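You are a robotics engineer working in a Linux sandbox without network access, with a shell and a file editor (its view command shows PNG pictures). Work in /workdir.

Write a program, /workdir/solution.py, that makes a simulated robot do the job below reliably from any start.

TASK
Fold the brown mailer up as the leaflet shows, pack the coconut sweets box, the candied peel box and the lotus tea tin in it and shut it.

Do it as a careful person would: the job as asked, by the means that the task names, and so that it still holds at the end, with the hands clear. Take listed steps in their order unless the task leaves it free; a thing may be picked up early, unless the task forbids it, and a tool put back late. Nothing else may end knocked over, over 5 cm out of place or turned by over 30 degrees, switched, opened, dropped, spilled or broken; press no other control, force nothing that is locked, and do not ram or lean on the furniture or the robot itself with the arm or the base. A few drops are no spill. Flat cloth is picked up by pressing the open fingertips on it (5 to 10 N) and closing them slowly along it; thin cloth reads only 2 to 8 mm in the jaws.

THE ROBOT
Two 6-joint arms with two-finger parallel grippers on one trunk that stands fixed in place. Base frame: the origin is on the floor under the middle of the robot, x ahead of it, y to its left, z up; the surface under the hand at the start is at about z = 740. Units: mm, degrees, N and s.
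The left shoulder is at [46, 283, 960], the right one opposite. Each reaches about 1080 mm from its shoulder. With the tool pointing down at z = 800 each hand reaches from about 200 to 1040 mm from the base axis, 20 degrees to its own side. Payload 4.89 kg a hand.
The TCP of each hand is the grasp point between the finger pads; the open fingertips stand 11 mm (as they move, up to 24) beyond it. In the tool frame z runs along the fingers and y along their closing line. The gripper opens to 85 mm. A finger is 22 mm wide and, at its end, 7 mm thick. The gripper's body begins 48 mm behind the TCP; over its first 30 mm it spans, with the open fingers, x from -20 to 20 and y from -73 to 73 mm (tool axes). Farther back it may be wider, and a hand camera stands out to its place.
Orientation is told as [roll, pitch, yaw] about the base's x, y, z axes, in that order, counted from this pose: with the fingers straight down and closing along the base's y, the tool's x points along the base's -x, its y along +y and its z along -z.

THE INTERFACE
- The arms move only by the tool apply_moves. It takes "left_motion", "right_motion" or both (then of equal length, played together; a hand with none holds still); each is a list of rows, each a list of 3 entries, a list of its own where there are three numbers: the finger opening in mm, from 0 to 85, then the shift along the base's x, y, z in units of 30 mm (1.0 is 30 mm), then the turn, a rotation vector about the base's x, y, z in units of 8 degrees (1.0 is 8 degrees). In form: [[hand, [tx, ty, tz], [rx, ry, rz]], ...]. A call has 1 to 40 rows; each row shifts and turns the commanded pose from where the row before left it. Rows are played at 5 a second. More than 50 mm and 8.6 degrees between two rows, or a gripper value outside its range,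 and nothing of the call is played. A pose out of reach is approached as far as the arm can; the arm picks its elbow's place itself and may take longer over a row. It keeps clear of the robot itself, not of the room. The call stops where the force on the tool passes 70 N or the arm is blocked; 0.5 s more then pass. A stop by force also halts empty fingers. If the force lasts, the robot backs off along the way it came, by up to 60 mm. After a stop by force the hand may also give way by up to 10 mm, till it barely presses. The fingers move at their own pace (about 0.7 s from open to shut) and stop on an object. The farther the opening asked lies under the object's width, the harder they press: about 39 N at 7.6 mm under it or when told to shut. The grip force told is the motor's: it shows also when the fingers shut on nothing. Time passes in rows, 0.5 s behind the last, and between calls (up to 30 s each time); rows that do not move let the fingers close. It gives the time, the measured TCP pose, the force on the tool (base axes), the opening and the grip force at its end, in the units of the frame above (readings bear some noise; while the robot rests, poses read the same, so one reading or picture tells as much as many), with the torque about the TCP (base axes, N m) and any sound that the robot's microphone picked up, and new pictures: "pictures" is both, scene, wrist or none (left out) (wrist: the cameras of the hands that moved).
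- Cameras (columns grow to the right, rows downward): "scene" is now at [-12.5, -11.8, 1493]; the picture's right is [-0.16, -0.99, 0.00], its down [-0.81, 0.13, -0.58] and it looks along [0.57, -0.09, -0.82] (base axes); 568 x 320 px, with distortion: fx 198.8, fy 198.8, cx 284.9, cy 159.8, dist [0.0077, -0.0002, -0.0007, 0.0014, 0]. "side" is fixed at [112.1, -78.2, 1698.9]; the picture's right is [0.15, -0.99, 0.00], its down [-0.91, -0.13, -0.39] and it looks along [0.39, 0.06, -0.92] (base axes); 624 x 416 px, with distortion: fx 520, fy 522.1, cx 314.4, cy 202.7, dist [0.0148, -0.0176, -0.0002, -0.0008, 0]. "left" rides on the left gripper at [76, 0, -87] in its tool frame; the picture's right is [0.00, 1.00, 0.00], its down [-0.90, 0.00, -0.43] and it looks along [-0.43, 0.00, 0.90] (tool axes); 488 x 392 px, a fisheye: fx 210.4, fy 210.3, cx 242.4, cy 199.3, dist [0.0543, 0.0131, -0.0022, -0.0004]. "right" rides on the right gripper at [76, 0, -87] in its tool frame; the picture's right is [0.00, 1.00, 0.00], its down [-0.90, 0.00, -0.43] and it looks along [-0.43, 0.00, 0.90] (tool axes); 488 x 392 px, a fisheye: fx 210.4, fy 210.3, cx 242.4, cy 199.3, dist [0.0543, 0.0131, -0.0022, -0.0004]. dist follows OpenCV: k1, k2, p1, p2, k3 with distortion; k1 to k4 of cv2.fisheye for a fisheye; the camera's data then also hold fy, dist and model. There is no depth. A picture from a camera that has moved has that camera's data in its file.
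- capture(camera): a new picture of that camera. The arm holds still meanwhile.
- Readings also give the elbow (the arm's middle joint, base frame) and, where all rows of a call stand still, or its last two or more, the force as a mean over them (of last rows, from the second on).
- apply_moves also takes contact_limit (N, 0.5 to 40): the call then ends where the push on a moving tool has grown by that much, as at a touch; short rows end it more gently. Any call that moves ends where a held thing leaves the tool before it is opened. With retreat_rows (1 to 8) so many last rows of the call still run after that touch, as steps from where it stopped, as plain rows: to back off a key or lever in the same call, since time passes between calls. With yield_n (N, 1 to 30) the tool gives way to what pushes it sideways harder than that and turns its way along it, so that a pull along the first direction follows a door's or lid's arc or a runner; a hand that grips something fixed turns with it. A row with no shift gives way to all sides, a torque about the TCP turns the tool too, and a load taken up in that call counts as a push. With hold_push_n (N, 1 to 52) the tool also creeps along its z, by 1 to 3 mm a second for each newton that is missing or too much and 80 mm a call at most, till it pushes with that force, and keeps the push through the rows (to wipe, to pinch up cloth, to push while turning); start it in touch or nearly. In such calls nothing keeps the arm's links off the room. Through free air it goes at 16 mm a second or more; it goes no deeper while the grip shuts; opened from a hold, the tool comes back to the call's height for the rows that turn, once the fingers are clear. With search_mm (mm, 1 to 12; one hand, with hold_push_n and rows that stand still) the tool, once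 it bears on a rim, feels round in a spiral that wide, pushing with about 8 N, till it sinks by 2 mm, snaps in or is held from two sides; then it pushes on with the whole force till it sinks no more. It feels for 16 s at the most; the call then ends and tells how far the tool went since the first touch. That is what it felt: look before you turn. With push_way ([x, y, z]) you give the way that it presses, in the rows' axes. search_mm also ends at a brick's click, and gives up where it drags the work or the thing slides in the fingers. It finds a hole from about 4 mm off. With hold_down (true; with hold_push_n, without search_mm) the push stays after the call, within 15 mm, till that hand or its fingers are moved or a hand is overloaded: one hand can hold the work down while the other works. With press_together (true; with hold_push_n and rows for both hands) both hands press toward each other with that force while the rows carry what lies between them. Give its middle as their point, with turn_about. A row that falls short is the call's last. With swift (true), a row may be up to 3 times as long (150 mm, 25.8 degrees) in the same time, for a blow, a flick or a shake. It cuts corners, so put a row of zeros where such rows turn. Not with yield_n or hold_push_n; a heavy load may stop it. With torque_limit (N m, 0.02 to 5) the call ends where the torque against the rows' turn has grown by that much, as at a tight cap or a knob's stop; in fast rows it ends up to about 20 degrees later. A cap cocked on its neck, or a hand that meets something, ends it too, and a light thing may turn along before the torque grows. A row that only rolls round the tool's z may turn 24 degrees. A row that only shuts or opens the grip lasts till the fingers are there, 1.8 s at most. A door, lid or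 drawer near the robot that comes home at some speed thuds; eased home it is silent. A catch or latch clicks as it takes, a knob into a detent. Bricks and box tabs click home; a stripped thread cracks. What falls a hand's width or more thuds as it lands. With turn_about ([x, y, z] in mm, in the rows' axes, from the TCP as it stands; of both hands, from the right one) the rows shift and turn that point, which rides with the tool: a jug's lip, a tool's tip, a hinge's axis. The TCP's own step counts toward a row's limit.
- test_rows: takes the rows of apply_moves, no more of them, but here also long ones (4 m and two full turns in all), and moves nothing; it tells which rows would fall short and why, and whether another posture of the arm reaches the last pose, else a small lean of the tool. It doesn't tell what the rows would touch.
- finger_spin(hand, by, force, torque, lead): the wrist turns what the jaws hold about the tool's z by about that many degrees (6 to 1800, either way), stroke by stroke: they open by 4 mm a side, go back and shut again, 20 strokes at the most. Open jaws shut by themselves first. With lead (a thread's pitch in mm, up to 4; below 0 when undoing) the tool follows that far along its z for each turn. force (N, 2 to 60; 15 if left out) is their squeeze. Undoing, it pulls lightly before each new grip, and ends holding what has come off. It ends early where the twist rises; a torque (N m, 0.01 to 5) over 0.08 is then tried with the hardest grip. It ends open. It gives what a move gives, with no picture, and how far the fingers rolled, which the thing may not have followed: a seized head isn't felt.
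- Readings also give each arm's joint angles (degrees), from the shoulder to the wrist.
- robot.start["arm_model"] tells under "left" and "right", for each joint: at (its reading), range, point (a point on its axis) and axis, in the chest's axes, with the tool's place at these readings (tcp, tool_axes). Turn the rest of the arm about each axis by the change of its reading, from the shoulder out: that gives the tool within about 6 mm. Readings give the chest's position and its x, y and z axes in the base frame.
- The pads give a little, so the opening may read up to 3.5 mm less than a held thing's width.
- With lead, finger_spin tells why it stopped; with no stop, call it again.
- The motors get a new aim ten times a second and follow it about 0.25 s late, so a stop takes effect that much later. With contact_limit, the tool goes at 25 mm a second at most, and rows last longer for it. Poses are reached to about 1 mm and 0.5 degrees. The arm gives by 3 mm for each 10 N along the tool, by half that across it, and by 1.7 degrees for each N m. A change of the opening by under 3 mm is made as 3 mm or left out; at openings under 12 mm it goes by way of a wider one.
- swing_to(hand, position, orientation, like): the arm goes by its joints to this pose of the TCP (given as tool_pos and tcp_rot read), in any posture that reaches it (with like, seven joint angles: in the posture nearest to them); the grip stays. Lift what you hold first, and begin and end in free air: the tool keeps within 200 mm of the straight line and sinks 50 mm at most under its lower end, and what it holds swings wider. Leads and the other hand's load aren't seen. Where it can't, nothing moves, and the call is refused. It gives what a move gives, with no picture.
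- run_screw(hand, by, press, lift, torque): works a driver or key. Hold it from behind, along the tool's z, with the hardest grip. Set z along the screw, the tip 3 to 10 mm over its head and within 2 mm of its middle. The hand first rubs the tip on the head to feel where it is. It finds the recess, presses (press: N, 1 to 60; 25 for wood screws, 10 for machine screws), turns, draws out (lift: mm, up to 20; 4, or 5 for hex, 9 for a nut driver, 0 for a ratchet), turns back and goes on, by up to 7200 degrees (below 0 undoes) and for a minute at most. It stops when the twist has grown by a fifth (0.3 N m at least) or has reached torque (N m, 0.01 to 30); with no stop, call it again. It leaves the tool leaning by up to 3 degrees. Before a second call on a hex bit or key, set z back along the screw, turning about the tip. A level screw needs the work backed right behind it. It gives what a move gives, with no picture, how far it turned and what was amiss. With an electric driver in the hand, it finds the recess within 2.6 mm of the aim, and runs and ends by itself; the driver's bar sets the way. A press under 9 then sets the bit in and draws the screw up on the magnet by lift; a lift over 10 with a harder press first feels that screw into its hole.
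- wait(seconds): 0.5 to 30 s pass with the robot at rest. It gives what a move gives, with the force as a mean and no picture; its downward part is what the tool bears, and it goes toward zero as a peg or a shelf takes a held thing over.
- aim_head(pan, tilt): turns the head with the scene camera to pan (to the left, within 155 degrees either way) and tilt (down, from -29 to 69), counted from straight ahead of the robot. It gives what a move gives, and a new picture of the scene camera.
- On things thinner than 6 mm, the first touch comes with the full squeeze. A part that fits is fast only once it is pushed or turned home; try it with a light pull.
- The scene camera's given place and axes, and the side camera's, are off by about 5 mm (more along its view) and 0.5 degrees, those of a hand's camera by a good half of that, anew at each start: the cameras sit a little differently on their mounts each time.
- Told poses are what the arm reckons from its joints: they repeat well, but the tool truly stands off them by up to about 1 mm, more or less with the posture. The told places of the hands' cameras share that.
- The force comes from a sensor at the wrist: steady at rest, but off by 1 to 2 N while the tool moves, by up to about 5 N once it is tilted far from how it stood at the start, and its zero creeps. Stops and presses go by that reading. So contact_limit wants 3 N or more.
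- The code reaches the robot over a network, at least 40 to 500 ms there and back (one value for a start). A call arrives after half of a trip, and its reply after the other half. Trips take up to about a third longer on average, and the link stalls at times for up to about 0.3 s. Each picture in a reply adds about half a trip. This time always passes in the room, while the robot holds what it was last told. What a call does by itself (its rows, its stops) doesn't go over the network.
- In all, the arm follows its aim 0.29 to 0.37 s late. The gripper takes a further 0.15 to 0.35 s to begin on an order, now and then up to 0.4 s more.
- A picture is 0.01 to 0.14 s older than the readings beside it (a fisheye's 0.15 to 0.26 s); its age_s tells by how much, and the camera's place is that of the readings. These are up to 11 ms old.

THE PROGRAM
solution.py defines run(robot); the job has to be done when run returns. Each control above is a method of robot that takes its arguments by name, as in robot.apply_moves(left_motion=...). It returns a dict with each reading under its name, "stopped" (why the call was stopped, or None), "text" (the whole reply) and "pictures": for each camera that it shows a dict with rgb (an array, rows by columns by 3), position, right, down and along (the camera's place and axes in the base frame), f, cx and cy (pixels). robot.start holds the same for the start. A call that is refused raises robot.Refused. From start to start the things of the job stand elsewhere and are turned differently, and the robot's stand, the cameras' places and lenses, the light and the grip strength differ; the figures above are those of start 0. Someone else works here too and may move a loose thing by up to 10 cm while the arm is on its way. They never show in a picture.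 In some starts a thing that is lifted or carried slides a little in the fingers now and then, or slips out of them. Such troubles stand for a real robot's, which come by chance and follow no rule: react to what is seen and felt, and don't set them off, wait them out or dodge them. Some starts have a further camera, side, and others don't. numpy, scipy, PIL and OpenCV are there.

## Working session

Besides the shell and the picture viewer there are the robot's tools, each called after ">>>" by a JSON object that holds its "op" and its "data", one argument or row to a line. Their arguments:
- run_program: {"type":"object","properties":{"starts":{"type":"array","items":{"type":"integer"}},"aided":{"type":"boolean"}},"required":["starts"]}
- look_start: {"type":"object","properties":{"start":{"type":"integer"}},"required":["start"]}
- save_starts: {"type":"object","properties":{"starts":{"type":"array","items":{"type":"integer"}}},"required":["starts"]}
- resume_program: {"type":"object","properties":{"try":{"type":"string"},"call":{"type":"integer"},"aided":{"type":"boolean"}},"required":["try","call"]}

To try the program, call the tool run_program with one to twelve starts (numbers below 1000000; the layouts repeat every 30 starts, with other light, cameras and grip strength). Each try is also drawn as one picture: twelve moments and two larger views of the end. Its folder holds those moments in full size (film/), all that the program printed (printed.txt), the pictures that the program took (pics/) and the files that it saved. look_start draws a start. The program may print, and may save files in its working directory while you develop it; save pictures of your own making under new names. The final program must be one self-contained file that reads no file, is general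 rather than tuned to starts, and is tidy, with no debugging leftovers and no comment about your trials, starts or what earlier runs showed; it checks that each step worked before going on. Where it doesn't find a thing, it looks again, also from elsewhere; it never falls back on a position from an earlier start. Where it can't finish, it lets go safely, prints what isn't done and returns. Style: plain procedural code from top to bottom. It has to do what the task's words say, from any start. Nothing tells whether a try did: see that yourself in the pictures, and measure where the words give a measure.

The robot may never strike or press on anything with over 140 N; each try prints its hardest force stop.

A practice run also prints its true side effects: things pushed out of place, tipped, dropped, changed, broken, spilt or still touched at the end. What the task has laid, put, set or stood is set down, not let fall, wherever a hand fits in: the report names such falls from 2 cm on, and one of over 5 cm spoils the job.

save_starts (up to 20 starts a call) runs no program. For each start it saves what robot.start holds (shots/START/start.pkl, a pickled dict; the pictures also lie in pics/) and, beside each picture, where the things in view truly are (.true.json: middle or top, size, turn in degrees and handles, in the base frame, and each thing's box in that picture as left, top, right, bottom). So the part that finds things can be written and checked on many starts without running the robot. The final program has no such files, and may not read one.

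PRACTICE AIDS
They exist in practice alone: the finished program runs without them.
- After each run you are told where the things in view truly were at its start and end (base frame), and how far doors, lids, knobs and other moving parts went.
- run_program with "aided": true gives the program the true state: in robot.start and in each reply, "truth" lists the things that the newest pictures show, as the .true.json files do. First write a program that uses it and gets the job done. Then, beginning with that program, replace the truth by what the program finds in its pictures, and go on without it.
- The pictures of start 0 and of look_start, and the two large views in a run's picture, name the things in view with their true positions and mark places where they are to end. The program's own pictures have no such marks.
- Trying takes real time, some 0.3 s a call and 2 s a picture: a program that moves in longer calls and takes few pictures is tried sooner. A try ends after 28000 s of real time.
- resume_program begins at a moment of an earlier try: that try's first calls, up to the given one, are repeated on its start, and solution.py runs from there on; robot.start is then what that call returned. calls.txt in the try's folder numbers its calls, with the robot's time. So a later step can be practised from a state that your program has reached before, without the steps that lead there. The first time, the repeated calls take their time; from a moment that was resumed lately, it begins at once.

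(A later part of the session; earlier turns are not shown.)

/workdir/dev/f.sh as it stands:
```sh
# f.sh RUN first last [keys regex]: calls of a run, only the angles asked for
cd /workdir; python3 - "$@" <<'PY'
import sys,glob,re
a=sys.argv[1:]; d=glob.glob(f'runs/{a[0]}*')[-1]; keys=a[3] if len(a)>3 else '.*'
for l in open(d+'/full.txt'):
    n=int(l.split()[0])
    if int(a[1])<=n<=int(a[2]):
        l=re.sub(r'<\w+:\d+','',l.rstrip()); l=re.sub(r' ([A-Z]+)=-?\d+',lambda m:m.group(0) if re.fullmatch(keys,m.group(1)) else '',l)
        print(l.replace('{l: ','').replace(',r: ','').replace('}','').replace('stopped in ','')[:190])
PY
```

>>> {"op": "run_program", "data": {
  "starts": [0,1,2,6,7,8,9,10],
  "aided": true
}}

```text
start 0: the program ran to its end; ended at 655 s after 340 calls; force stops 0; side effects: none; picture: runs/054_start0/film.png
truly, at the start (base frame, mm): brown mailer middle [441.0, -40.0, 741.0], turned -87.0 degrees; coconut sweets box middle [439.0, 266.0, 751.0], turned -151.0 degrees; brown mailer inside top [445.0, -40.0, 743.0], turned -87.0 degrees; candied peel box middle [508.0, -287.0, 750.0], turned 49.0 degrees; lotus tea tin middle [658.0, -246.0, 752.0], turned 50.0 degrees; filter housing middle [601.0, -378.0, 807.0], turned -90.0 degrees; filter housing middle [496.0, -378.0, 807.0], turned -90.0 degrees; filter housing middle [391.0, -378.0, 807.0], turned -90.0 degrees; yellow end piece middle [571.0, -458.0, 747.0], turned -90.0 degrees; yellow end piece middle [481.0, -458.0, 747.0], turned -90.0 degrees; brown mailer left lid wing middle [585.0, 68.0, 741.0], turned to 0.0 degrees (shut 90.0, open 0.0); brown mailer left back ear middle [509.0, 74.0, 741.0], turned to 0.0 degrees (shut 90.0, open 0.0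); yellow end piece middle [391.0, -458.0, 747.0], turned -90.0 degrees; leaflet middle [785.0, 15.0, 873.0], turned -90.0 degrees; brown mailer left inner wall middle [432.0, 139.0, 741.0], turned to -0.0 degrees (shut 90.0, open 0.0); brown mailer right inner wall middle [449.0, -219.0, 741.0], turned to 0.0 degrees (shut 90.0, open 0.0)
truly, at the end (base frame, mm): brown mailer middle [511.0, 8.0, 741.0], turned -86.0 degrees; coconut sweets box middle [513.0, 59.0, 754.0], turned -179.0 degrees; brown mailer inside top [515.0, 8.0, 743.0], turned -86.0 degrees; candied peel box middle [511.0, 4.0, 753.0], turned -176.0 degrees; lotus tea tin middle [530.0, -44.0, 755.0], turned 50.0 degrees; brown mailer right wall top middle [517.0, -82.0, 794.0], turned to 92.7 degrees (shut 90.0, open 0.0); brown mailer left wall top middle [505.0, 98.0, 795.0], turned to 89.8 degrees (shut 90.0, open 0.0); brown mailer right lid wing middle [517.0, -73.0, 773.0], turned to 91.7 degrees (shut 90.0, open 0.0); brown mailer right outer wall middle [517.0, -85.0, 768.0], turned to 89.5 degrees (shut 90.0, open 0.0); brown mailer left lid wing middle [507.0, 88.0, 773.0], turned to 95.5 degrees (shut 90.0, open 0.0); brown mailer left outer wall middle [505.0, 101.0, 768.0], turned to 89.5 degrees (shut 90.0, open 0.0); brown mailer right inner wall middle [517.0, -78.0, 768.0], turned to 86.6 degrees (shut 90.0, open 0.0); brown mailer left inner wall middle [505.0, 94.0, 769.0], turned to 89.4 degrees (shut 90.0, open 0.0); brown mailer right front ear middle [489.0, -84.0, 767.0], turned to 89.4 degrees (shut 90.0, open 0.0); brown mailer left back ear middle [532.0, 100.0, 766.0], turned to 89.4 degrees (shut 90.0, open 0.0); brown mailer right back ear middle [544.0, -80.0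, 766.0], turned to 89.4 degrees (shut 90.0, open 0.0)
truly, parts that move: brown mailer left lid wing turns from 90 (shut) to 0 (open) degrees: 0 at the start, -0.8 to 162 on the way, 95.5 at the end; brown mailer left back ear turns from 90 (shut) to 0 (open) degrees: 0 at the start, -28.2 to 141.6 on the way, 89.4 at the end; brown mailer left inner wall turns from 90 (shut) to 0 (open) degrees: -0 at the start, -0 to 110.1 on the way, 89.4 at the end; brown mailer right inner wall turns from 90 (shut) to 0 (open) degrees: 0 at the start, 0 to 101.2 on the way, 86.6 at the end; brown mailer right lid wing turns from 90 (shut) to 0 (open) degrees: 0 at the start, 0 to 155.7 on the way, 91.7 at the end; brown mailer right back ear turns from 90 (shut) to 0 (open) degrees: 0 at the start, -28.2 to 140.5 on the way, 89.4 at the end; brown mailer tuck flap turns from 90 (shut) to 0 (open) degrees: -0 at the start, -0.1 to 117.9 on the way, 88 at the end; brown mailer lid turns from 90 (shut) to 0 (open) degrees: -0 at the start, -17.4 to 91.5 on the way, 91.5 at the end

start 1: the program ran to its end; ended at 706 s after 369 calls; force stops 0; side effects: gift sweets was dropped, not set down; picture: runs/054_start1/film.png
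truly, at the start (base frame, mm): brown mailer middle [537.0, 118.0, 741.0], turned -112.0 degrees; coconut sweets box middle [522.0, 372.0, 751.0], turned -133.0 degrees; brown mailer inside top [541.0, 117.0, 743.0], turned -112.0 degrees; candied peel box middle [516.0, -164.0, 750.0], turned 178.0 degrees; lotus tea tin middle [569.0, -91.0, 752.0], turned -150.0 degrees; filter housing middle [596.0, -278.0, 807.0], turned -90.0 degrees; filter housing middle [491.0, -278.0, 807.0], turned -90.0 degrees; filter housing middle [701.0, -278.0, 807.0], turned -90.0 degrees; brown mailer right lid wing middle [640.0, -31.0, 741.0], turned to 0.0 degrees (shut 90.0, open 0.0); brown mailer right back ear middle [566.0, -12.0, 741.0], turned to 0.0 degrees (shut 90.0, open 0.0); brown mailer right inner wall middle [472.0, -48.0, 741.0], turned to 0.0 degrees (shut 90.0, open 0.0); yellow end piece middle [581.0, -358.0, 747.0], turned -90.0 degrees; brown mailer right wall top middle [483.0, -21.0, 741.0], turned to -0.0 degrees (shut 90.0, open 0.0); yellow end piece middle [671.0, -358.0, 747.0], turned -90.0 degrees; brown mailer right outer wall middle [493.0, 7.0, 741.0], turned to -0.0 degrees (shut 90.0, open 0.0); yellow end piece middle [491.0, -358.0, 747.0], turned -90.0 degrees
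truly, at the end (base frame, mm): brown mailer middle [532.0, 108.0, 741.0], turned -86.0 degrees; coconut sweets box middle [532.0, 155.0, 754.0], turned 179.0 degrees; brown mailer inside top [536.0, 108.0, 743.0], turned -86.0 degrees; candied peel box middle [536.0, 103.0, 753.0], turned -175.0 degrees; lotus tea tin middle [555.0, 56.0, 755.0], turned -148.0 degrees; brown mailer left wall top middle [526.0, 198.0, 795.0], turned to 90.0 degrees (shut 90.0, open 0.0); brown mailer right wall top middle [539.0, 18.0, 795.0], turned to 89.4 degrees (shut 90.0, open 0.0); brown mailer left lid wing middle [527.0, 189.0, 773.0], turned to 93.1 degrees (shut 90.0, open 0.0); brown mailer left outer wall middle [526.0, 201.0, 768.0], turned to 89.5 degrees (shut 90.0, open 0.0); brown mailer right lid wing middle [539.0, 28.0, 773.0], turned to 95.9 degrees (shut 90.0, open 0.0); brown mailer right outer wall middle [539.0, 14.0, 768.0], turned to 89.5 degrees (shut 90.0, open 0.0); brown mailer left inner wall middle [526.0, 194.0, 769.0], turned to 89.2 degrees (shut 90.0, open 0.0); brown mailer left back ear middle [553.0, 200.0, 766.0], turned to 89.4 degrees (shut 90.0, open 0.0); brown mailer right inner wall middle [538.0, 22.0, 769.0], turned to 89.8 degrees (shut 90.0, open 0.0); brown mailer right front ear middle [510.0, 16.0, 767.0], turned to 89.4 degrees (shut 90.0, open 0.0); brown mailer left front ear middle [498.0, 196.0, 767.0], turned to 89.4 degrees (shut 90.0, open 0.0)
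truly, parts that move: brown mailer right lid wing turns from 90 (shut) to 0 (open) degrees: 0 at the start, 0 to 162.5 on the way, 95.9 at the end; brown mailer right back ear turns from 90 (shut) to 0 (open) degrees: 0 at the start, -25.2 to 143.7 on the way, 89.4 at the end; brown mailer right inner wall turns from 90 (shut) to 0 (open) degrees: 0 at the start, 0 to 100.5 on the way, 89.8 at the end; brown mailer right wall top turns from 90 (shut) to 0 (open) degrees: -0 at the start, -0 to 98.8 on the way, 89.4 at the end; brown mailer right outer wall turns from 90 (shut) to 0 (open) degrees: -0 at the start, -1 to 90.5 on the way, 89.5 at the end; brown mailer left back ear turns from 90 (shut) to 0 (open) degrees: 0 at the start, -25.2 to 141.4 on the way, 89.4 at the end; brown mailer back wall turns from 90 (shut) to 0 (open) degrees: -0 at the start, -0 to 147.1 on the way, 91.3 at the end; brown mailer left lid wing turns from 90 (shut) to 0 (open) degrees: 0 at the start, 0 to 158.1 on the way, 93.1 at the end

start 2: the program ran to its end; ended at 701 s after 356 calls; force stops 0; side effects: none; picture: runs/054_start2/film.png
truly, at the start (base frame, mm): brown mailer middle [437.0, -68.0, 741.0], turned -75.0 degrees; coconut sweets box middle [489.0, 207.0, 751.0], turned 172.0 degrees; brown mailer inside top [440.0, -67.0, 743.0], turned -75.0 degrees; candied peel box middle [515.0, -347.0, 750.0], turned -107.0 degrees; lotus tea tin middle [630.0, -291.0, 752.0], turned -49.0 degrees; filter housing middle [601.0, -428.0, 807.0], turned -90.0 degrees; filter housing middle [496.0, -428.0, 807.0], turned -90.0 degrees; brown mailer left lid wing middle [556.0, 67.0, 741.0], turned to 0.0 degrees (shut 90.0, open 0.0); brown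 mailer left back ear middle [480.0, 58.0, 741.0], turned to 0.0 degrees (shut 90.0, open 0.0); brown mailer lid middle [581.0, -30.0, 741.0], turned to -0.0 degrees (shut 90.0, open 0.0); brown mailer tuck flap middle [649.0, -12.0, 741.0], turned to -0.0 degrees (shut 90.0, open 0.0); brown mailer back wall middle [510.0, -49.0, 741.0], turned to -0.0 degrees (shut 90.0, open 0.0); yellow end piece middle [571.0, -508.0, 747.0], turned -90.0 degrees; filter housing middle [391.0, -428.0, 807.0], turned -90.0 degrees; leaflet middle [793.0, -61.0, 873.0], turned -90.0 degrees; brown mailer left outer wall middle [406.0, 48.0, 741.0], turned to -0.0 degrees (shut 90.0, open 0.0)
truly, at the end (base frame, mm): brown mailer middle [509.0, -44.0, 741.0], turned -84.0 degrees; coconut sweets box middle [508.0, 7.0, 754.0], turned -178.0 degrees; brown mailer inside top [513.0, -43.0, 743.0], turned -84.0 degrees; candied peel box middle [512.0, -51.0, 753.0], turned 5.0 degrees; lotus tea tin middle [534.0, -95.0, 755.0], turned -39.0 degrees; brown mailer left wall top middle [500.0, 46.0, 795.0], turned to 90.1 degrees (shut 90.0, open 0.0); brown mailer right wall top middle [519.0, -134.0, 795.0], turned to 87.6 degrees (shut 90.0, open 0.0); brown mailer left lid wing middle [502.0, 36.0, 773.0], turned to 95.7 degrees (shut 90.0, open 0.0); brown mailer left outer wall middle [500.0, 49.0, 768.0], turned to 89.5 degrees (shut 90.0, open 0.0); brown mailer left inner wall middle [501.0, 42.0, 769.0], turned to 89.1 degrees (shut 90.0, open 0.0); brown mailer left back ear middle [527.0, 49.0, 766.0], turned to 89.4 degrees (shut 90.0, open 0.0); brown mailer right lid wing middle [518.0, -124.0, 773.0], turned to 93.2 degrees (shut 90.0, open 0.0); brown mailer right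 outer wall middle [519.0, -137.0, 768.0], turned to 89.5 degrees (shut 90.0, open 0.0); brown mailer right inner wall middle [518.0, -130.0, 769.0], turned to 91.6 degrees (shut 90.0, open 0.0); brown mailer right front ear middle [490.0, -136.0, 767.0], turned to 89.4 degrees (shut 90.0, open 0.0); brown mailer left front ear middle [472.0, 43.0, 767.0], turned to 89.4 degrees (shut 90.0, open 0.0)
truly, parts that move: brown mailer left lid wing turns from 90 (shut) to 0 (open) degrees: 0 at the start, -1.3 to 162.3 on the way, 95.7 at the end; brown mailer left back ear turns from 90 (shut) to 0 (open) degrees: 0 at the start, -23.7 to 144.8 on the way, 89.4 at the end; brown mailer lid turns from 90 (shut) to 0 (open) degrees: -0 at the start, -17.7 to 91.4 on the way, 91.4 at the end; brown mailer tuck flap turns from 90 (shut) to 0 (open) degrees: -0 at the start, -0 to 117.3 on the way, 88.1 at the end; brown mailer back wall turns from 90 (shut) to 0 (open) degrees: -0 at the start, -0 to 146.5 on the way, 91.4 at the end; brown mailer left outer wall turns from 90 (shut) to 0 (open) degrees: -0 at the start, -0.1 to 90.4 on the way, 89.5 at the end; brown mailer right lid wing turns from 90 (shut) to 0 (open) degrees: 0 at the start, 0 to 158.1 on the way, 93.2 at the end; brown mailer right back ear turns from 90 (shut) to 0 (open) degrees: 0 at the start, -23.7 to 141.5 on the way, 89.4 at the end

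start 6: the program ran to its end; ended at 759 s after 363 calls; force stops 0; side effects: none; picture: runs/054_start6/film.png
truly, at the start (base frame, mm): brown mailer middle [481.0, 16.0, 741.0], turned -79.0 degrees; coconut sweets box middle [619.0, 238.0, 751.0], turned 33.0 degrees; brown mailer inside top [485.0, 16.0, 743.0], turned -79.0 degrees; candied peel box middle [592.0, -221.0, 750.0], turned -162.0 degrees; lotus tea tin middle [674.0, -158.0, 752.0], turned -1.0 degrees; filter housing middle [651.0, -378.0, 807.0], turned -90.0 degrees; filter housing middle [546.0, -378.0, 807.0], turned -90.0 degrees; filter housing middle [441.0, -378.0, 807.0], turned -90.0 degrees; brown mailer right inner wall middle [516.0, -160.0, 741.0], turned to 0.0 degrees (shut 90.0, open 0.0); brown mailer right wall top middle [510.0, -131.0, 741.0], turned to -0.0 degrees (shut 90.0, open 0.0); brown mailer right back ear middle [575.0, -79.0, 741.0], turned to 0.0 degrees (shut 90.0, open 0.0); brown mailer left lid wing middle [608.0, 144.0, 741.0], turned to 0.0 degrees (shut 90.0, open 0.0); yellow end piece middle [621.0, -458.0, 747.0], turned -90.0 degrees; brown mailer right outer wall middle [504.0, -102.0, 741.0], turned to -0.0 degrees (shut 90.0, open 0.0); yellow end piece middle [531.0, -458.0, 747.0], turned -90.0 degrees; brown mailer right lid wing middle [648.0, -54.0, 741.0], turned to 0.0 degrees (shut 90.0, open 0.0)
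truly, at the end (base frame, mm): brown mailer middle [513.0, 11.0, 741.0], turned -86.0 degrees; coconut sweets box middle [513.0, 64.0, 754.0], turned 4.0 degrees; brown mailer inside top [517.0, 11.0, 743.0], turned -86.0 degrees; candied peel box middle [518.0, 6.0, 753.0], turned -177.0 degrees; lotus tea tin middle [536.0, -41.0, 755.0], turned 5.0 degrees; brown mailer left wall top middle [506.0, 100.0, 795.0], turned to 89.6 degrees (shut 90.0, open 0.0); brown mailer right wall top middle [520.0, -79.0, 794.0], turned to 92.1 degrees (shut 90.0, open 0.0); brown mailer left lid wing middle [507.0, 91.0, 773.0], turned to 92.8 degrees (shut 90.0, open 0.0); brown mailer right lid wing middle [520.0, -70.0, 773.0], turned to 94.1 degrees (shut 90.0, open 0.0); brown mailer left outer wall middle [505.0, 104.0, 768.0], turned to 89.5 degrees (shut 90.0, open 0.0); brown mailer right outer wall middle [520.0, -83.0, 768.0], turned to 89.5 degrees (shut 90.0, open 0.0); brown mailer left inner wall middle [506.0, 97.0, 769.0], turned to 89.6 degrees (shut 90.0, open 0.0); brown mailer right inner wall middle [519.0, -76.0, 769.0], turned to 87.2 degrees (shut 90.0, open 0.0); brown mailer left back ear middle [533.0, 103.0, 766.0], turned to 89.4 degrees (shut 90.0, open 0.0); brown mailer right front ear middle [492.0, -82.0, 767.0], turned to 89.4 degrees (shut 90.0, open 0.0); brown mailer right back ear middle [547.0, -77.0, 766.0], turned to 89.4 degrees (shut 90.0, open 0.0)
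truly, parts that move: brown mailer right inner wall turns from 90 (shut) to 0 (open) degrees: 0 at the start, 0 to 99.5 on the way, 87.2 at the end; brown mailer right wall top turns from 90 (shut) to 0 (open) degrees: -0 at the start, -0 to 98.6 on the way, 92.1 at the end; brown mailer right back ear turns from 90 (shut) to 0 (open) degrees: 0 at the start, -26.3 to 141.5 on the way, 89.4 at the end; brown mailer left lid wing turns from 90 (shut) to 0 (open) degrees: 0 at the start, 0 to 157.4 on the way, 92.8 at the end; brown mailer right outer wall turns from 90 (shut) to 0 (open) degrees: -0 at the start, -0.7 to 90.4 on the way, 89.5 at the end; brown mailer right lid wing turns from 90 (shut) to 0 (open) degrees: 0 at the start, 0 to 159.4 on the way, 94.1 at the end; brown mailer lid turns from 90 (shut) to 0 (open) degrees: -0 at the start, -17.8 to 91.4 on the way, 91.4 at the end; brown mailer tuck flap turns from 90 (shut) to 0 (open) degrees: -0 at the start, -0 to 117.3 on the way, 88.1 at the end

start 7: the program ran to its end; ended at 690 s after 367 calls; force stops 0; side effects: none; picture: runs/054_start7/film.png
truly, at the start (base frame, mm): brown mailer middle [406.0, -116.0, 741.0], turned -76.0 degrees; coconut sweets box middle [465.0, 143.0, 751.0], turned -169.0 degrees; brown mailer inside top [409.0, -115.0, 743.0], turned -76.0 degrees; candied peel box middle [565.0, -261.0, 750.0], turned 59.0 degrees; lotus tea tin middle [645.0, -255.0, 752.0], turned 54.0 degrees; filter housing middle [601.0, -428.0, 807.0], turned -90.0 degrees; filter housing middle [496.0, -428.0, 807.0], turned -90.0 degrees; leaflet middle [800.0, -33.0, 873.0], turned -89.0 degrees; brown mailer tuck flap middle [619.0, -64.0, 741.0], turned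 to -0.0 degrees (shut 90.0, open 0.0); brown mailer left lid wing middle [527.0, 18.0, 741.0], turned to 0.0 degrees (shut 90.0, open 0.0); yellow end piece middle [571.0, -508.0, 747.0], turned -90.0 degrees; filter housing middle [391.0, -428.0, 807.0], turned -90.0 degrees; brown mailer lid middle [551.0, -81.0, 741.0], turned to -0.0 degrees (shut 90.0, open 0.0); yellow end piece middle [481.0, -508.0, 747.0], turned -90.0 degrees; brown mailer left back ear middle [451.0, 9.0, 741.0], turned to 0.0 degrees (shut 90.0, open 0.0); brown mailer back wall middle [479.0, -98.0, 741.0], turned to -0.0 degrees (shut 90.0, open 0.0)
truly, at the end (base frame, mm): brown mailer middle [512.0, -41.0, 741.0], turned -86.0 degrees; coconut sweets box middle [512.0, 11.0, 754.0], turned 180.0 degrees; brown mailer inside top [516.0, -40.0, 743.0], turned -86.0 degrees; candied peel box middle [516.0, -46.0, 753.0], turned 3.0 degrees; lotus tea tin middle [533.0, -94.0, 755.0], turned 55.0 degrees; brown mailer left wall top middle [507.0, 50.0, 795.0], turned to 82.1 degrees (shut 90.0, open 0.0); brown mailer right wall top middle [518.0, -131.0, 795.0], turned to 88.9 degrees (shut 90.0, open 0.0); brown mailer left lid wing middle [508.0, 40.0, 773.0], turned to 93.5 degrees (shut 90.0, open 0.0); brown mailer left outer wall middle [506.0, 53.0, 768.0], turned to 89.5 degrees (shut 90.0, open 0.0); brown mailer left inner wall middle [507.0, 46.0, 770.0], turned to 97.1 degrees (shut 90.0, open 0.0); brown mailer right lid wing middle [518.0, -121.0, 773.0], turned to 95.1 degrees (shut 90.0, open 0.0); brown mailer right outer wall middle [518.0, -134.0, 768.0], turned to 89.5 degrees (shut 90.0, open 0.0); brown mailer left back ear middle [534.0, 51.0, 766.0], turned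 to 89.4 degrees (shut 90.0, open 0.0); brown mailer right inner wall middle [518.0, -127.0, 769.0], turned to 90.3 degrees (shut 90.0, open 0.0); brown mailer right front ear middle [490.0, -132.0, 767.0], turned to 89.4 degrees (shut 90.0, open 0.0); brown mailer left front ear middle [478.0, 48.0, 767.0], turned to 89.4 degrees (shut 90.0, open 0.0)
truly, parts that move: brown mailer tuck flap turns from 90 (shut) to 0 (open) degrees: -0 at the start, -0.2 to 117.2 on the way, 88 at the end; brown mailer left lid wing turns from 90 (shut) to 0 (open) degrees: 0 at the start, -0.8 to 158.8 on the way, 93.5 at the end; brown mailer lid turns from 90 (shut) to 0 (open) degrees: -0 at the start, -16.5 to 91.5 on the way, 91.5 at the end; brown mailer left back ear turns from 90 (shut) to 0 (open) degrees: 0 at the start, -20.8 to 139.4 on the way, 89.4 at the end; brown mailer back wall turns from 90 (shut) to 0 (open) degrees: -0 at the start, -0 to 145.4 on the way, 91.3 at the end; brown mailer right lid wing turns from 90 (shut) to 0 (open) degrees: 0 at the start, 0 to 162.5 on the way, 95.1 at the end; brown mailer right back ear turns from 90 (shut) to 0 (open) degrees: 0 at the start, -20.8 to 137.8 on the way, 89.4 at the end; brown mailer right outer wall turns from 90 (shut) to 0 (open) degrees: -0 at the start, -0.3 to 90.1 on the way, 89.5 at the end

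start 8: the program ran to its end; ended at 688 s after 351 calls; force stops 0; side effects: none; picture: runs/054_start8/film.png
truly, at the start (base frame, mm): brown mailer middle [398.0, 55.0, 741.0], turned -86.0 degrees; coconut sweets box middle [497.0, 293.0, 751.0], turned -47.0 degrees; brown mailer inside top [402.0, 56.0, 743.0], turned -86.0 degrees; candied peel box middle [569.0, -187.0, 750.0], turned -164.0 degrees; lotus tea tin middle [480.0, -216.0, 752.0], turned -94.0 degrees; filter housing middle [601.0, -328.0, 807.0], turned -90.0 degrees; filter housing middle [496.0, -328.0, 807.0], turned -90.0 degrees; brown mailer right lid wing middle [555.0, -34.0, 741.0], turned to 0.0 degrees (shut 90.0, open 0.0); brown mailer left lid wing middle [540.0, 167.0, 741.0], turned to 0.0 degrees (shut 90.0, open 0.0); brown mailer left back ear middle [464.0, 172.0, 741.0], turned to 0.0 degrees (shut 90.0, open 0.0); brown mailer right back ear middle [480.0, -50.0, 741.0], turned to 0.0 degrees (shut 90.0, open 0.0); filter housing middle [391.0, -328.0, 807.0], turned -90.0 degrees; yellow end piece middle [571.0, -408.0, 747.0], turned -90.0 degrees; brown mailer lid middle [547.0, 66.0, 741.0], turned to -0.0 degrees (shut 90.0, open 0.0); brown mailer right inner wall middle [411.0, -123.0, 741.0], turned to 0.0 degrees (shut 90.0, open 0.0); brown mailer left outer wall middle [389.0, 175.0, 741.0], turned to -0.0 degrees (shut 90.0, open 0.0)
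truly, at the end (base frame, mm): brown mailer middle [512.0, 56.0, 741.0], turned -84.0 degrees; coconut sweets box middle [514.0, 108.0, 754.0], turned -4.0 degrees; brown mailer inside top [516.0, 56.0, 743.0], turned -84.0 degrees; candied peel box middle [517.0, 52.0, 753.0], turned -175.0 degrees; lotus tea tin middle [537.0, 4.0, 755.0], turned -39.0 degrees; brown mailer left wall top middle [503.0, 145.0, 795.0], turned to 89.7 degrees (shut 90.0, open 0.0); brown mailer right wall top middle [521.0, -34.0, 795.0], turned to 90.3 degrees (shut 90.0, open 0.0); brown mailer left lid wing middle [505.0, 136.0, 773.0], turned to 93.5 degrees (shut 90.0, open 0.0); brown mailer left outer wall middle [502.0, 149.0, 768.0], turned to 89.5 degrees (shut 90.0, open 0.0); brown mailer right lid wing middle [521.0, -25.0, 773.0], turned to 94.1 degrees (shut 90.0, open 0.0); brown mailer right outer wall middle [522.0, -37.0, 768.0], turned to 89.5 degrees (shut 90.0, open 0.0); brown mailer left inner wall middle [503.0, 142.0, 769.0], turned to 89.5 degrees (shut 90.0, open 0.0); brown mailer left back ear middle [530.0, 148.0, 766.0], turned to 89.4 degrees (shut 90.0, open 0.0); brown mailer right inner wall middle [521.0, -30.0, 769.0], turned to 89.0 degrees (shut 90.0, open 0.0); brown mailer right front ear middle [493.0, -37.0, 767.0], turned to 89.4 degrees (shut 90.0, open 0.0); brown mailer left front ear middle [475.0, 142.0, 767.0], turned to 89.4 degrees (shut 90.0, open 0.0)
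truly, parts that move: brown mailer right lid wing turns from 90 (shut) to 0 (open) degrees: 0 at the start, 0 to 159.5 on the way, 94.1 at the end; brown mailer left lid wing turns from 90 (shut) to 0 (open) degrees: 0 at the start, -1.3 to 158.7 on the way, 93.5 at the end; brown mailer left back ear turns from 90 (shut) to 0 (open) degrees: 0 at the start, -27.8 to 140.9 on the way, 89.4 at the end; brown mailer right back ear turns from 90 (shut) to 0 (open) degrees: 0 at the start, -27.8 to 139.3 on the way, 89.4 at the end; brown mailer lid turns from 90 (shut) to 0 (open) degrees: -0 at the start, -18.4 to 91.5 on the way, 91.5 at the end; brown mailer right inner wall turns from 90 (shut) to 0 (open) degrees: 0 at the start, 0 to 101.6 on the way, 89 at the end; brown mailer left outer wall turns from 90 (shut) to 0 (open) degrees: -0 at the start, -0.2 to 90.4 on the way, 89.5 at the end; brown mailer tuck flap turns from 90 (shut) to 0 (open) degrees: -0 at the start, -0 to 117.8 on the way, 88 at the end

start 9: the program ran to its end; ended at 735 s after 371 calls; force stops 0; side effects: none; picture: runs/054_start9/film.png
truly, at the start (base frame, mm): brown mailer middle [417.0, 35.0, 741.0], turned -92.0 degrees; coconut sweets box middle [558.0, 243.0, 751.0], turned 128.0 degrees; brown mailer inside top [421.0, 35.0, 743.0], turned -92.0 degrees; candied peel box middle [613.0, -135.0, 750.0], turned -166.0 degrees; lotus tea tin middle [476.0, -255.0, 752.0], turned -165.0 degrees; filter housing middle [496.0, -378.0, 807.0], turned -90.0 degrees; filter housing middle [601.0, -378.0, 807.0], turned -90.0 degrees; bamboo tray middle [563.0, 466.0, 750.0], turned -90.0 degrees; filter housing middle [391.0, -378.0, 807.0], turned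 -90.0 degrees; brown mailer left lid wing middle [571.0, 130.0, 741.0], turned to 0.0 degrees (shut 90.0, open 0.0); leaflet middle [797.0, 571.0, 873.0], turned -90.0 degrees; brown mailer right inner wall middle [410.0, -144.0, 741.0], turned to 0.0 degrees (shut 90.0, open 0.0); brown mailer left back ear middle [496.0, 143.0, 741.0], turned to 0.0 degrees (shut 90.0, open 0.0); brown mailer right back ear middle [487.0, -79.0, 741.0], turned to 0.0 degrees (shut 90.0, open 0.0); brown mailer right wall top middle [411.0, -115.0, 741.0], turned to -0.0 degrees (shut 90.0, open 0.0); brown mailer right lid wing middle [563.0, -72.0, 741.0], turned to 0.0 degrees (shut 90.0, open 0.0)
truly, at the end (base frame, mm): brown mailer middle [510.0, 7.0, 741.0], turned -85.0 degrees; coconut sweets box middle [510.0, 60.0, 754.0], turned -179.0 degrees; brown mailer inside top [513.0, 7.0, 743.0], turned -85.0 degrees; candied peel box middle [515.0, 1.0, 753.0], turned -176.0 degrees; lotus tea tin middle [535.0, -45.0, 755.0], turned -163.0 degrees; brown mailer left wall top middle [501.0, 96.0, 795.0], turned to 89.9 degrees (shut 90.0, open 0.0); brown mailer right wall top middle [518.0, -83.0, 795.0], turned to 88.9 degrees (shut 90.0, open 0.0); brown mailer left lid wing middle [503.0, 87.0, 773.0], turned to 94.6 degrees (shut 90.0, open 0.0); brown mailer left outer wall middle [501.0, 100.0, 768.0], turned to 89.5 degrees (shut 90.0, open 0.0); brown mailer right lid wing middle [518.0, -74.0, 773.0], turned to 94.5 degrees (shut 90.0, open 0.0); brown mailer left back ear middle [529.0, 99.0, 766.0], turned to 89.4 degrees (shut 90.0, open 0.0); brown mailer left inner wall middle [502.0, 93.0, 769.0], turned to 89.4 degrees (shut 90.0, open 0.0); brown mailer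 right outer wall middle [518.0, -87.0, 768.0], turned to 89.5 degrees (shut 90.0, open 0.0); brown mailer right inner wall middle [517.0, -80.0, 769.0], turned to 90.3 degrees (shut 90.0, open 0.0); brown mailer right front ear middle [489.0, -86.0, 767.0], turned to 89.4 degrees (shut 90.0, open 0.0); brown mailer left front ear middle [473.0, 94.0, 767.0], turned to 89.4 degrees (shut 90.0, open 0.0)
truly, parts that move: brown mailer left lid wing turns from 90 (shut) to 0 (open) degrees: 0 at the start, -0.6 to 160.4 on the way, 94.6 at the end; brown mailer right inner wall turns from 90 (shut) to 0 (open) degrees: 0 at the start, 0 to 109.6 on the way, 90.3 at the end; brown mailer left back ear turns from 90 (shut) to 0 (open) degrees: 0 at the start, -22.8 to 140.2 on the way, 89.4 at the end; brown mailer right back ear turns from 90 (shut) to 0 (open) degrees: 0 at the start, -22.8 to 141.9 on the way, 89.4 at the end; brown mailer right wall top turns from 90 (shut) to 0 (open) degrees: -0 at the start, -0 to 98.6 on the way, 88.9 at the end; brown mailer right lid wing turns from 90 (shut) to 0 (open) degrees: 0 at the start, 0 to 160.1 on the way, 94.5 at the end; brown mailer tuck flap turns from 90 (shut) to 0 (open) degrees: -0 at the start, -0.3 to 118 on the way, 88.1 at the end; brown mailer lid turns from 90 (shut) to 0 (open) degrees: -0 at the start, -18.2 to 91.5 on the way, 91.4 at the end

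start 10: the program ran to its end; ended at 743 s after 366 calls; force stops 0; side effects: none; picture: runs/054_start10/film.png
truly, at the start (base frame, mm): brown mailer middle [445.0, 19.0, 741.0], turned -78.0 degrees; coconut sweets box middle [577.0, 222.0, 751.0], turned -162.0 degrees; brown mailer inside top [449.0, 20.0, 743.0], turned -78.0 degrees; candied peel box middle [419.0, -240.0, 750.0], turned -35.0 degrees; lotus tea tin middle [515.0, -231.0, 752.0], turned -66.0 degrees; filter housing middle [601.0, -428.0, 807.0], turned -90.0 degrees; filter housing middle [496.0, -428.0, 807.0], turned -90.0 degrees; leaflet middle [790.0, -53.0, 873.0], turned -93.0 degrees; brown mailer left lid wing middle [572.0, 148.0, 741.0], turned to 0.0 degrees (shut 90.0, open 0.0); yellow end piece middle [571.0, -508.0, 747.0], turned -90.0 degrees; brown mailer left back ear middle [495.0, 143.0, 741.0], turned to 0.0 degrees (shut 90.0, open 0.0); brown mailer tuck flap middle [660.0, 63.0, 741.0], turned to -0.0 degrees (shut 90.0, open 0.0); brown mailer lid middle [592.0, 49.0, 741.0], turned to -0.0 degrees (shut 90.0, open 0.0); bamboo tray middle [563.0, 416.0, 750.0], turned -90.0 degrees; brown mailer right inner wall middle [481.0, -156.0, 741.0], turned to 0.0 degrees (shut 90.0, open 0.0); brown mailer right lid wing middle [612.0, -50.0, 741.0], turned to 0.0 degrees (shut 90.0, open 0.0)
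truly, at the end (base frame, mm): brown mailer middle [511.0, -43.0, 741.0], turned -86.0 degrees; coconut sweets box middle [512.0, 8.0, 754.0], turned 177.0 degrees; brown mailer inside top [515.0, -43.0, 743.0], turned -86.0 degrees; candied peel box middle [516.0, -46.0, 753.0], turned 3.0 degrees; lotus tea tin middle [535.0, -95.0, 755.0], turned -59.0 degrees; brown mailer left wall top middle [505.0, 47.0, 795.0], turned to 90.2 degrees (shut 90.0, open 0.0); brown mailer right wall top middle [518.0, -133.0, 795.0], turned to 90.4 degrees (shut 90.0, open 0.0); brown mailer left lid wing middle [506.0, 37.0, 773.0], turned to 94.6 degrees (shut 90.0, open 0.0); brown mailer right lid wing middle [518.0, -123.0, 773.0], turned to 94.5 degrees (shut 90.0, open 0.0); brown mailer left outer wall middle [504.0, 50.0, 768.0], turned to 89.5 degrees (shut 90.0, open 0.0); brown mailer right outer wall middle [518.0, -136.0, 768.0], turned to 89.5 degrees (shut 90.0, open 0.0); brown mailer left inner wall middle [505.0, 43.0, 769.0], turned to 89.1 degrees (shut 90.0, open 0.0); brown mailer right inner wall middle [518.0, -129.0, 769.0], turned to 88.8 degrees (shut 90.0, open 0.0); brown mailer left back ear middle [532.0, 49.0, 766.0], turned to 89.4 degrees (shut 90.0, open 0.0); brown mailer right front ear middle [490.0, -135.0, 767.0], turned to 89.4 degrees (shut 90.0, open 0.0); brown mailer right back ear middle [545.0, -131.0, 766.0], turned to 89.4 degrees (shut 90.0, open 0.0)
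truly, parts that move: brown mailer left lid wing turns from 90 (shut) to 0 (open) degrees: 0 at the start, -1.3 to 160.2 on the way, 94.6 at the end; brown mailer left back ear turns from 90 (shut) to 0 (open) degrees: 0 at the start, -23.2 to 142.6 on the way, 89.4 at the end; brown mailer tuck flap turns from 90 (shut) to 0 (open) degrees: -0 at the start, -0 to 117.9 on the way, 88.2 at the end; brown mailer lid turns from 90 (shut) to 0 (open) degrees: -0 at the start, -18.1 to 91.4 on the way, 91.4 at the end; brown mailer right inner wall turns from 90 (shut) to 0 (open) degrees: 0 at the start, 0 to 110.5 on the way, 88.8 at the end; brown mailer right lid wing turns from 90 (shut) to 0 (open) degrees: 0 at the start, 0 to 160 on the way, 94.5 at the end; brown mailer right back ear turns from 90 (shut) to 0 (open) degrees: 0 at the start, -23.2 to 142.9 on the way, 89.4 at the end; brown mailer right wall top turns from 90 (shut) to 0 (open) degrees: -0 at the start, -0 to 99.1 on the way, 90.4 at the end
```

```bash
cd /workdir && cat > dev/sum.sh <<'EOF'
# sum.sh RUNNUMBER
cd /workdir; for r in $(ls -d runs/$1*); do echo "== $r"; grep -E '^    [0-9]|FAILED|DONE|Trouble|MISSED|Error|sh0\.[0-7]|^[A-Z][a-z]+ ' $r/log.txt | sed -E 's/ find_good:[0-9]+//; s/ inspect:[0-9]+//; s/ tilt0//; s/ (L|R)(BE|FE|IW|OW|WT)=(8[5-9]|9[0-4])//g; s/ STOP stopped in/ STOP/; s/\{l: //; s/,r: //' | cut -c1-${W:-165} | head -${H:-14}; done; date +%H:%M
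EOF
sh dev/sum.sh 054
```

```text
== runs/054_start0
DONE LLW=96 RLW=92 box[0,0],0 LID (91.5, 88.0)
== runs/054_start1
    0 MOVED 282 look_inside:983<pack:1026 coconut [1.0, 16.0, -123.0] tilt 180
DONE LLW=93 RLW=96 box[0,0],0 LID (91.5, 88.0)
== runs/054_start10
DONE LLW=95 RLW=94 box[-1,0],-0 LID (91.4, 88.2)
== runs/054_start2
DONE LLW=96 RLW=93 box[-1,1],-0 LID (91.4, 88.1)
== runs/054_start6
    0 MOVED 246 nudge:1000<pack:1024 lotus t [1.0, -27.0, 0.0] tilt 0
DONE LLW=93 RLW=94 box[-1,-1],-1 LID (91.4, 88.1)
== runs/054_start7
DONE LIW=97 LLW=94 LWT=82 RLW=95 box[0,0],1 LID (91.5, 88.0)
== runs/054_start8
DONE LLW=94 RLW=94 box[0,1],0 LID (91.5, 88.0)
== runs/054_start9
    0 MOVED 278 pick_up:904<pack:1010 candied [9.0, 52.0, 0.0] tilt 0
    0 MOVED 279 pick_up:905<pack:1010 candied [8.0, 46.0, 0.0] tilt 0
  cand 285 sc0.00 MISSED true[344,-131,10]
DONE LLW=95 RLW=94 box[0,1],0 LID (91.4, 88.1)
15:54
```

```bash
cd /workdir && grep -n "coco" runs/054_start1/log.txt | cut -c1-150; sh dev/f.sh 054_start1 270 290 'X'; echo; grep -n "press\|click" runs/054_start7/full.txt | grep -E "lock|click" | cut -d: -f2- | sed -E 's/ (R..|.BE|.FE|FW|LLW)=-?[0-9]+//g; s/<[a-z_]+:[0-9]+//' | cut -c1-150 | head -8;  sh dev/f.sh 054_start9 272 292 'X' | cut -c1-140
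```

```text
3:  coco 16 find_good:1199 sc0.89 at[118,270],46 err(-1.4,-1.2,-1) z11 tilt0
9:  coco 35 find_good:1199 sc0.96 at[119,269],48 err(-0.3,-1.5,1) z11 tilt0
10:  coco 46 find_good:1199 sc0.94 at[243,258],0 err(0.6,-2.2,0) z11 tilt0
36:  coco 274 find_good:1199 sc0.94 at[243,258],0 err(1.1,-1.7,0) z11 tilt0
37:    0 MOVED 282 look_inside:983<pack:1026 coconut [1.0, 16.0, -123.0] tilt 180
39:  coco 284 find_good:1199 sc0.96 at[2,45],-4 err(-0.9,-1.5,-0) z14 tilt180
43:  coco 306 find_good:1199 sc0.97 at[4,48],-4 err(0.7,0.6,1) z14 tilt180
270 t531 set_down:921 [-1,-1,0][-1,-1,0] g36.0,60.5 box[0,0],0 STOP row 8 (left hand): the force on the tool changed by as much as w
271 t532 set_down:924 [0,0,0][-1,0,0] g42.7,60.5 box[0,0],0
272 t534 pack:1022 [-1,-1,0][-1,-1,0] g43.0,60.5 box[0,0],0
273 t537 nudge:998 [-1,-1,1][-1,0,0] g0.0,60.5 box[0,0],0
274 t538 nudge:999 [-1,-1,0][-1,0,0] g0.0,60.5 box[0,0],0
275 t540 nudge:1000 [0,0,0][-1,0,0] g0.0,60.5 box[0,0],0
276 t542 nudge:1001 [-1,-1,-1][-1,0,0] g0.0,60.5 box[0,0],0
277 t544 pack:1025 [-1,-1,0][-1,1,0] g60.5,60.5 box[0,0],0
278 t545 look_inside:982 [0,0,0][0,0,0] g60.5,60.5 box[0,0],0
279 t547 look_inside:983 [0,0,0][0,0,0] g60.5,60.5 box[0,0],0
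280 t548 look_inside:984 [0,0,0][0,0,0] g60.5,60.5 box[0,0],0
282 t550 look_inside:989 [-1,-1,0][-1,0,-1] g60.5,60.5 box[0,0],0
283 t552 inspect:508 [-1,-1,0][0,0,-1] g60.5,60.5 box[0,0],0
284 t553 find_mailer:482 [-1,-1,0][0,0,-1] g60.5,60.5 box[0,0],0
287 t555 pick_up:893 [-1,-1,0][0,0,0] g60.5,60.5 box[0,0],0
288 t557 pick_up:894 [0,-1,0][-1,0,0] g60.5,56.3 box[0,0],0
289 t558 pick_up:895 [0,-1,0][-1,0,0] g60.5,56.3 box[0,0],0

182 t349 press:154 {l: [0,-1,0],r: [-1,1,0]} g0.0,2.8 LIW=105 LOW=90 LWT=74 box[0,0],1 
183 t351 press:156 {l: [0,-2,13],r: [-1,1,0]} g0.0,2.8 LIW=97 LOW=90 LWT=82 box[0,0],1 heard: click
222 t416 press:154 {l: [1,0,-1],r: [0,0,0]} g2.8,0.0 LIW=97 LOW=90 LWT=82 box[0,1],-0 
223 t418 press:156 {l: [1,0,-1],r: [-3,-1,16]} g2.8,0.0 LIW=97 LOW=90 LWT=82 box[0,1],1 heard: click
224 t419 press:161 {l: [1,0,-1],r: [-2,0,13]} g2.8,0.0 LIW=97 LOW=90 LWT=82 box[0,1],1 
274 t524 pick_up:893 [0,0,0][0,0,0] g60.0,60.8 box[0,-1],-0
275 t525 pick_up:894 [0,-1,0][0,1,0] g60.0,56.8 box[0,-1],-0
276 t526 pick_up:895 [0,-1,0][0,0,0] g60.0,56.8 box[0,-1],-0
278 t528 pick_up:904 [1,-1,0][0,0,1] g60.0,56.8 box[0,-1],-0
279 t531 pick_up:905 [0,0,0][0,-1,1] g60.0,56.8 box[0,-1],-0
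280 t533 pick_up:906 [0,0,0][0,0,1] g60.0,0.0 box[0,-1],-0
281 t535 pick_up:909 [0,-1,0][0,0,1] g60.0,56.0 box[0,-1],-0
282 t536 pick_up:893 [0,0,0][0,0,0] g60.0,56.0 box[0,-1],-0
283 t537 pick_up:894 [0,0,0][0,0,0] g60.0,56.0 box[0,-1],-0
284 t539 pick_up:895 [0,0,0][0,0,0] g60.0,56.0 box[0,-1],-0
286 t540 search_table:879 [0,0,0][0,0,0] g60.0,56.0 box[0,-1],-0
287 t541 search_table:879 [0,-1,0][0,0,-1] g60.0,56.0 box[0,-1],-0
288 t543 search_table:880 [-1,-1,0][1,0,0] g84.8,84.8 box[0,-1],-0
289 t544 search_table:881 [-1,-1,0][0,-1,0] g84.8,84.8 box[0,-1],-0
292 t546 pick_up:893 [0,-1,0][0,-1,0] g84.8,84.8 box[0,-1],-0
```

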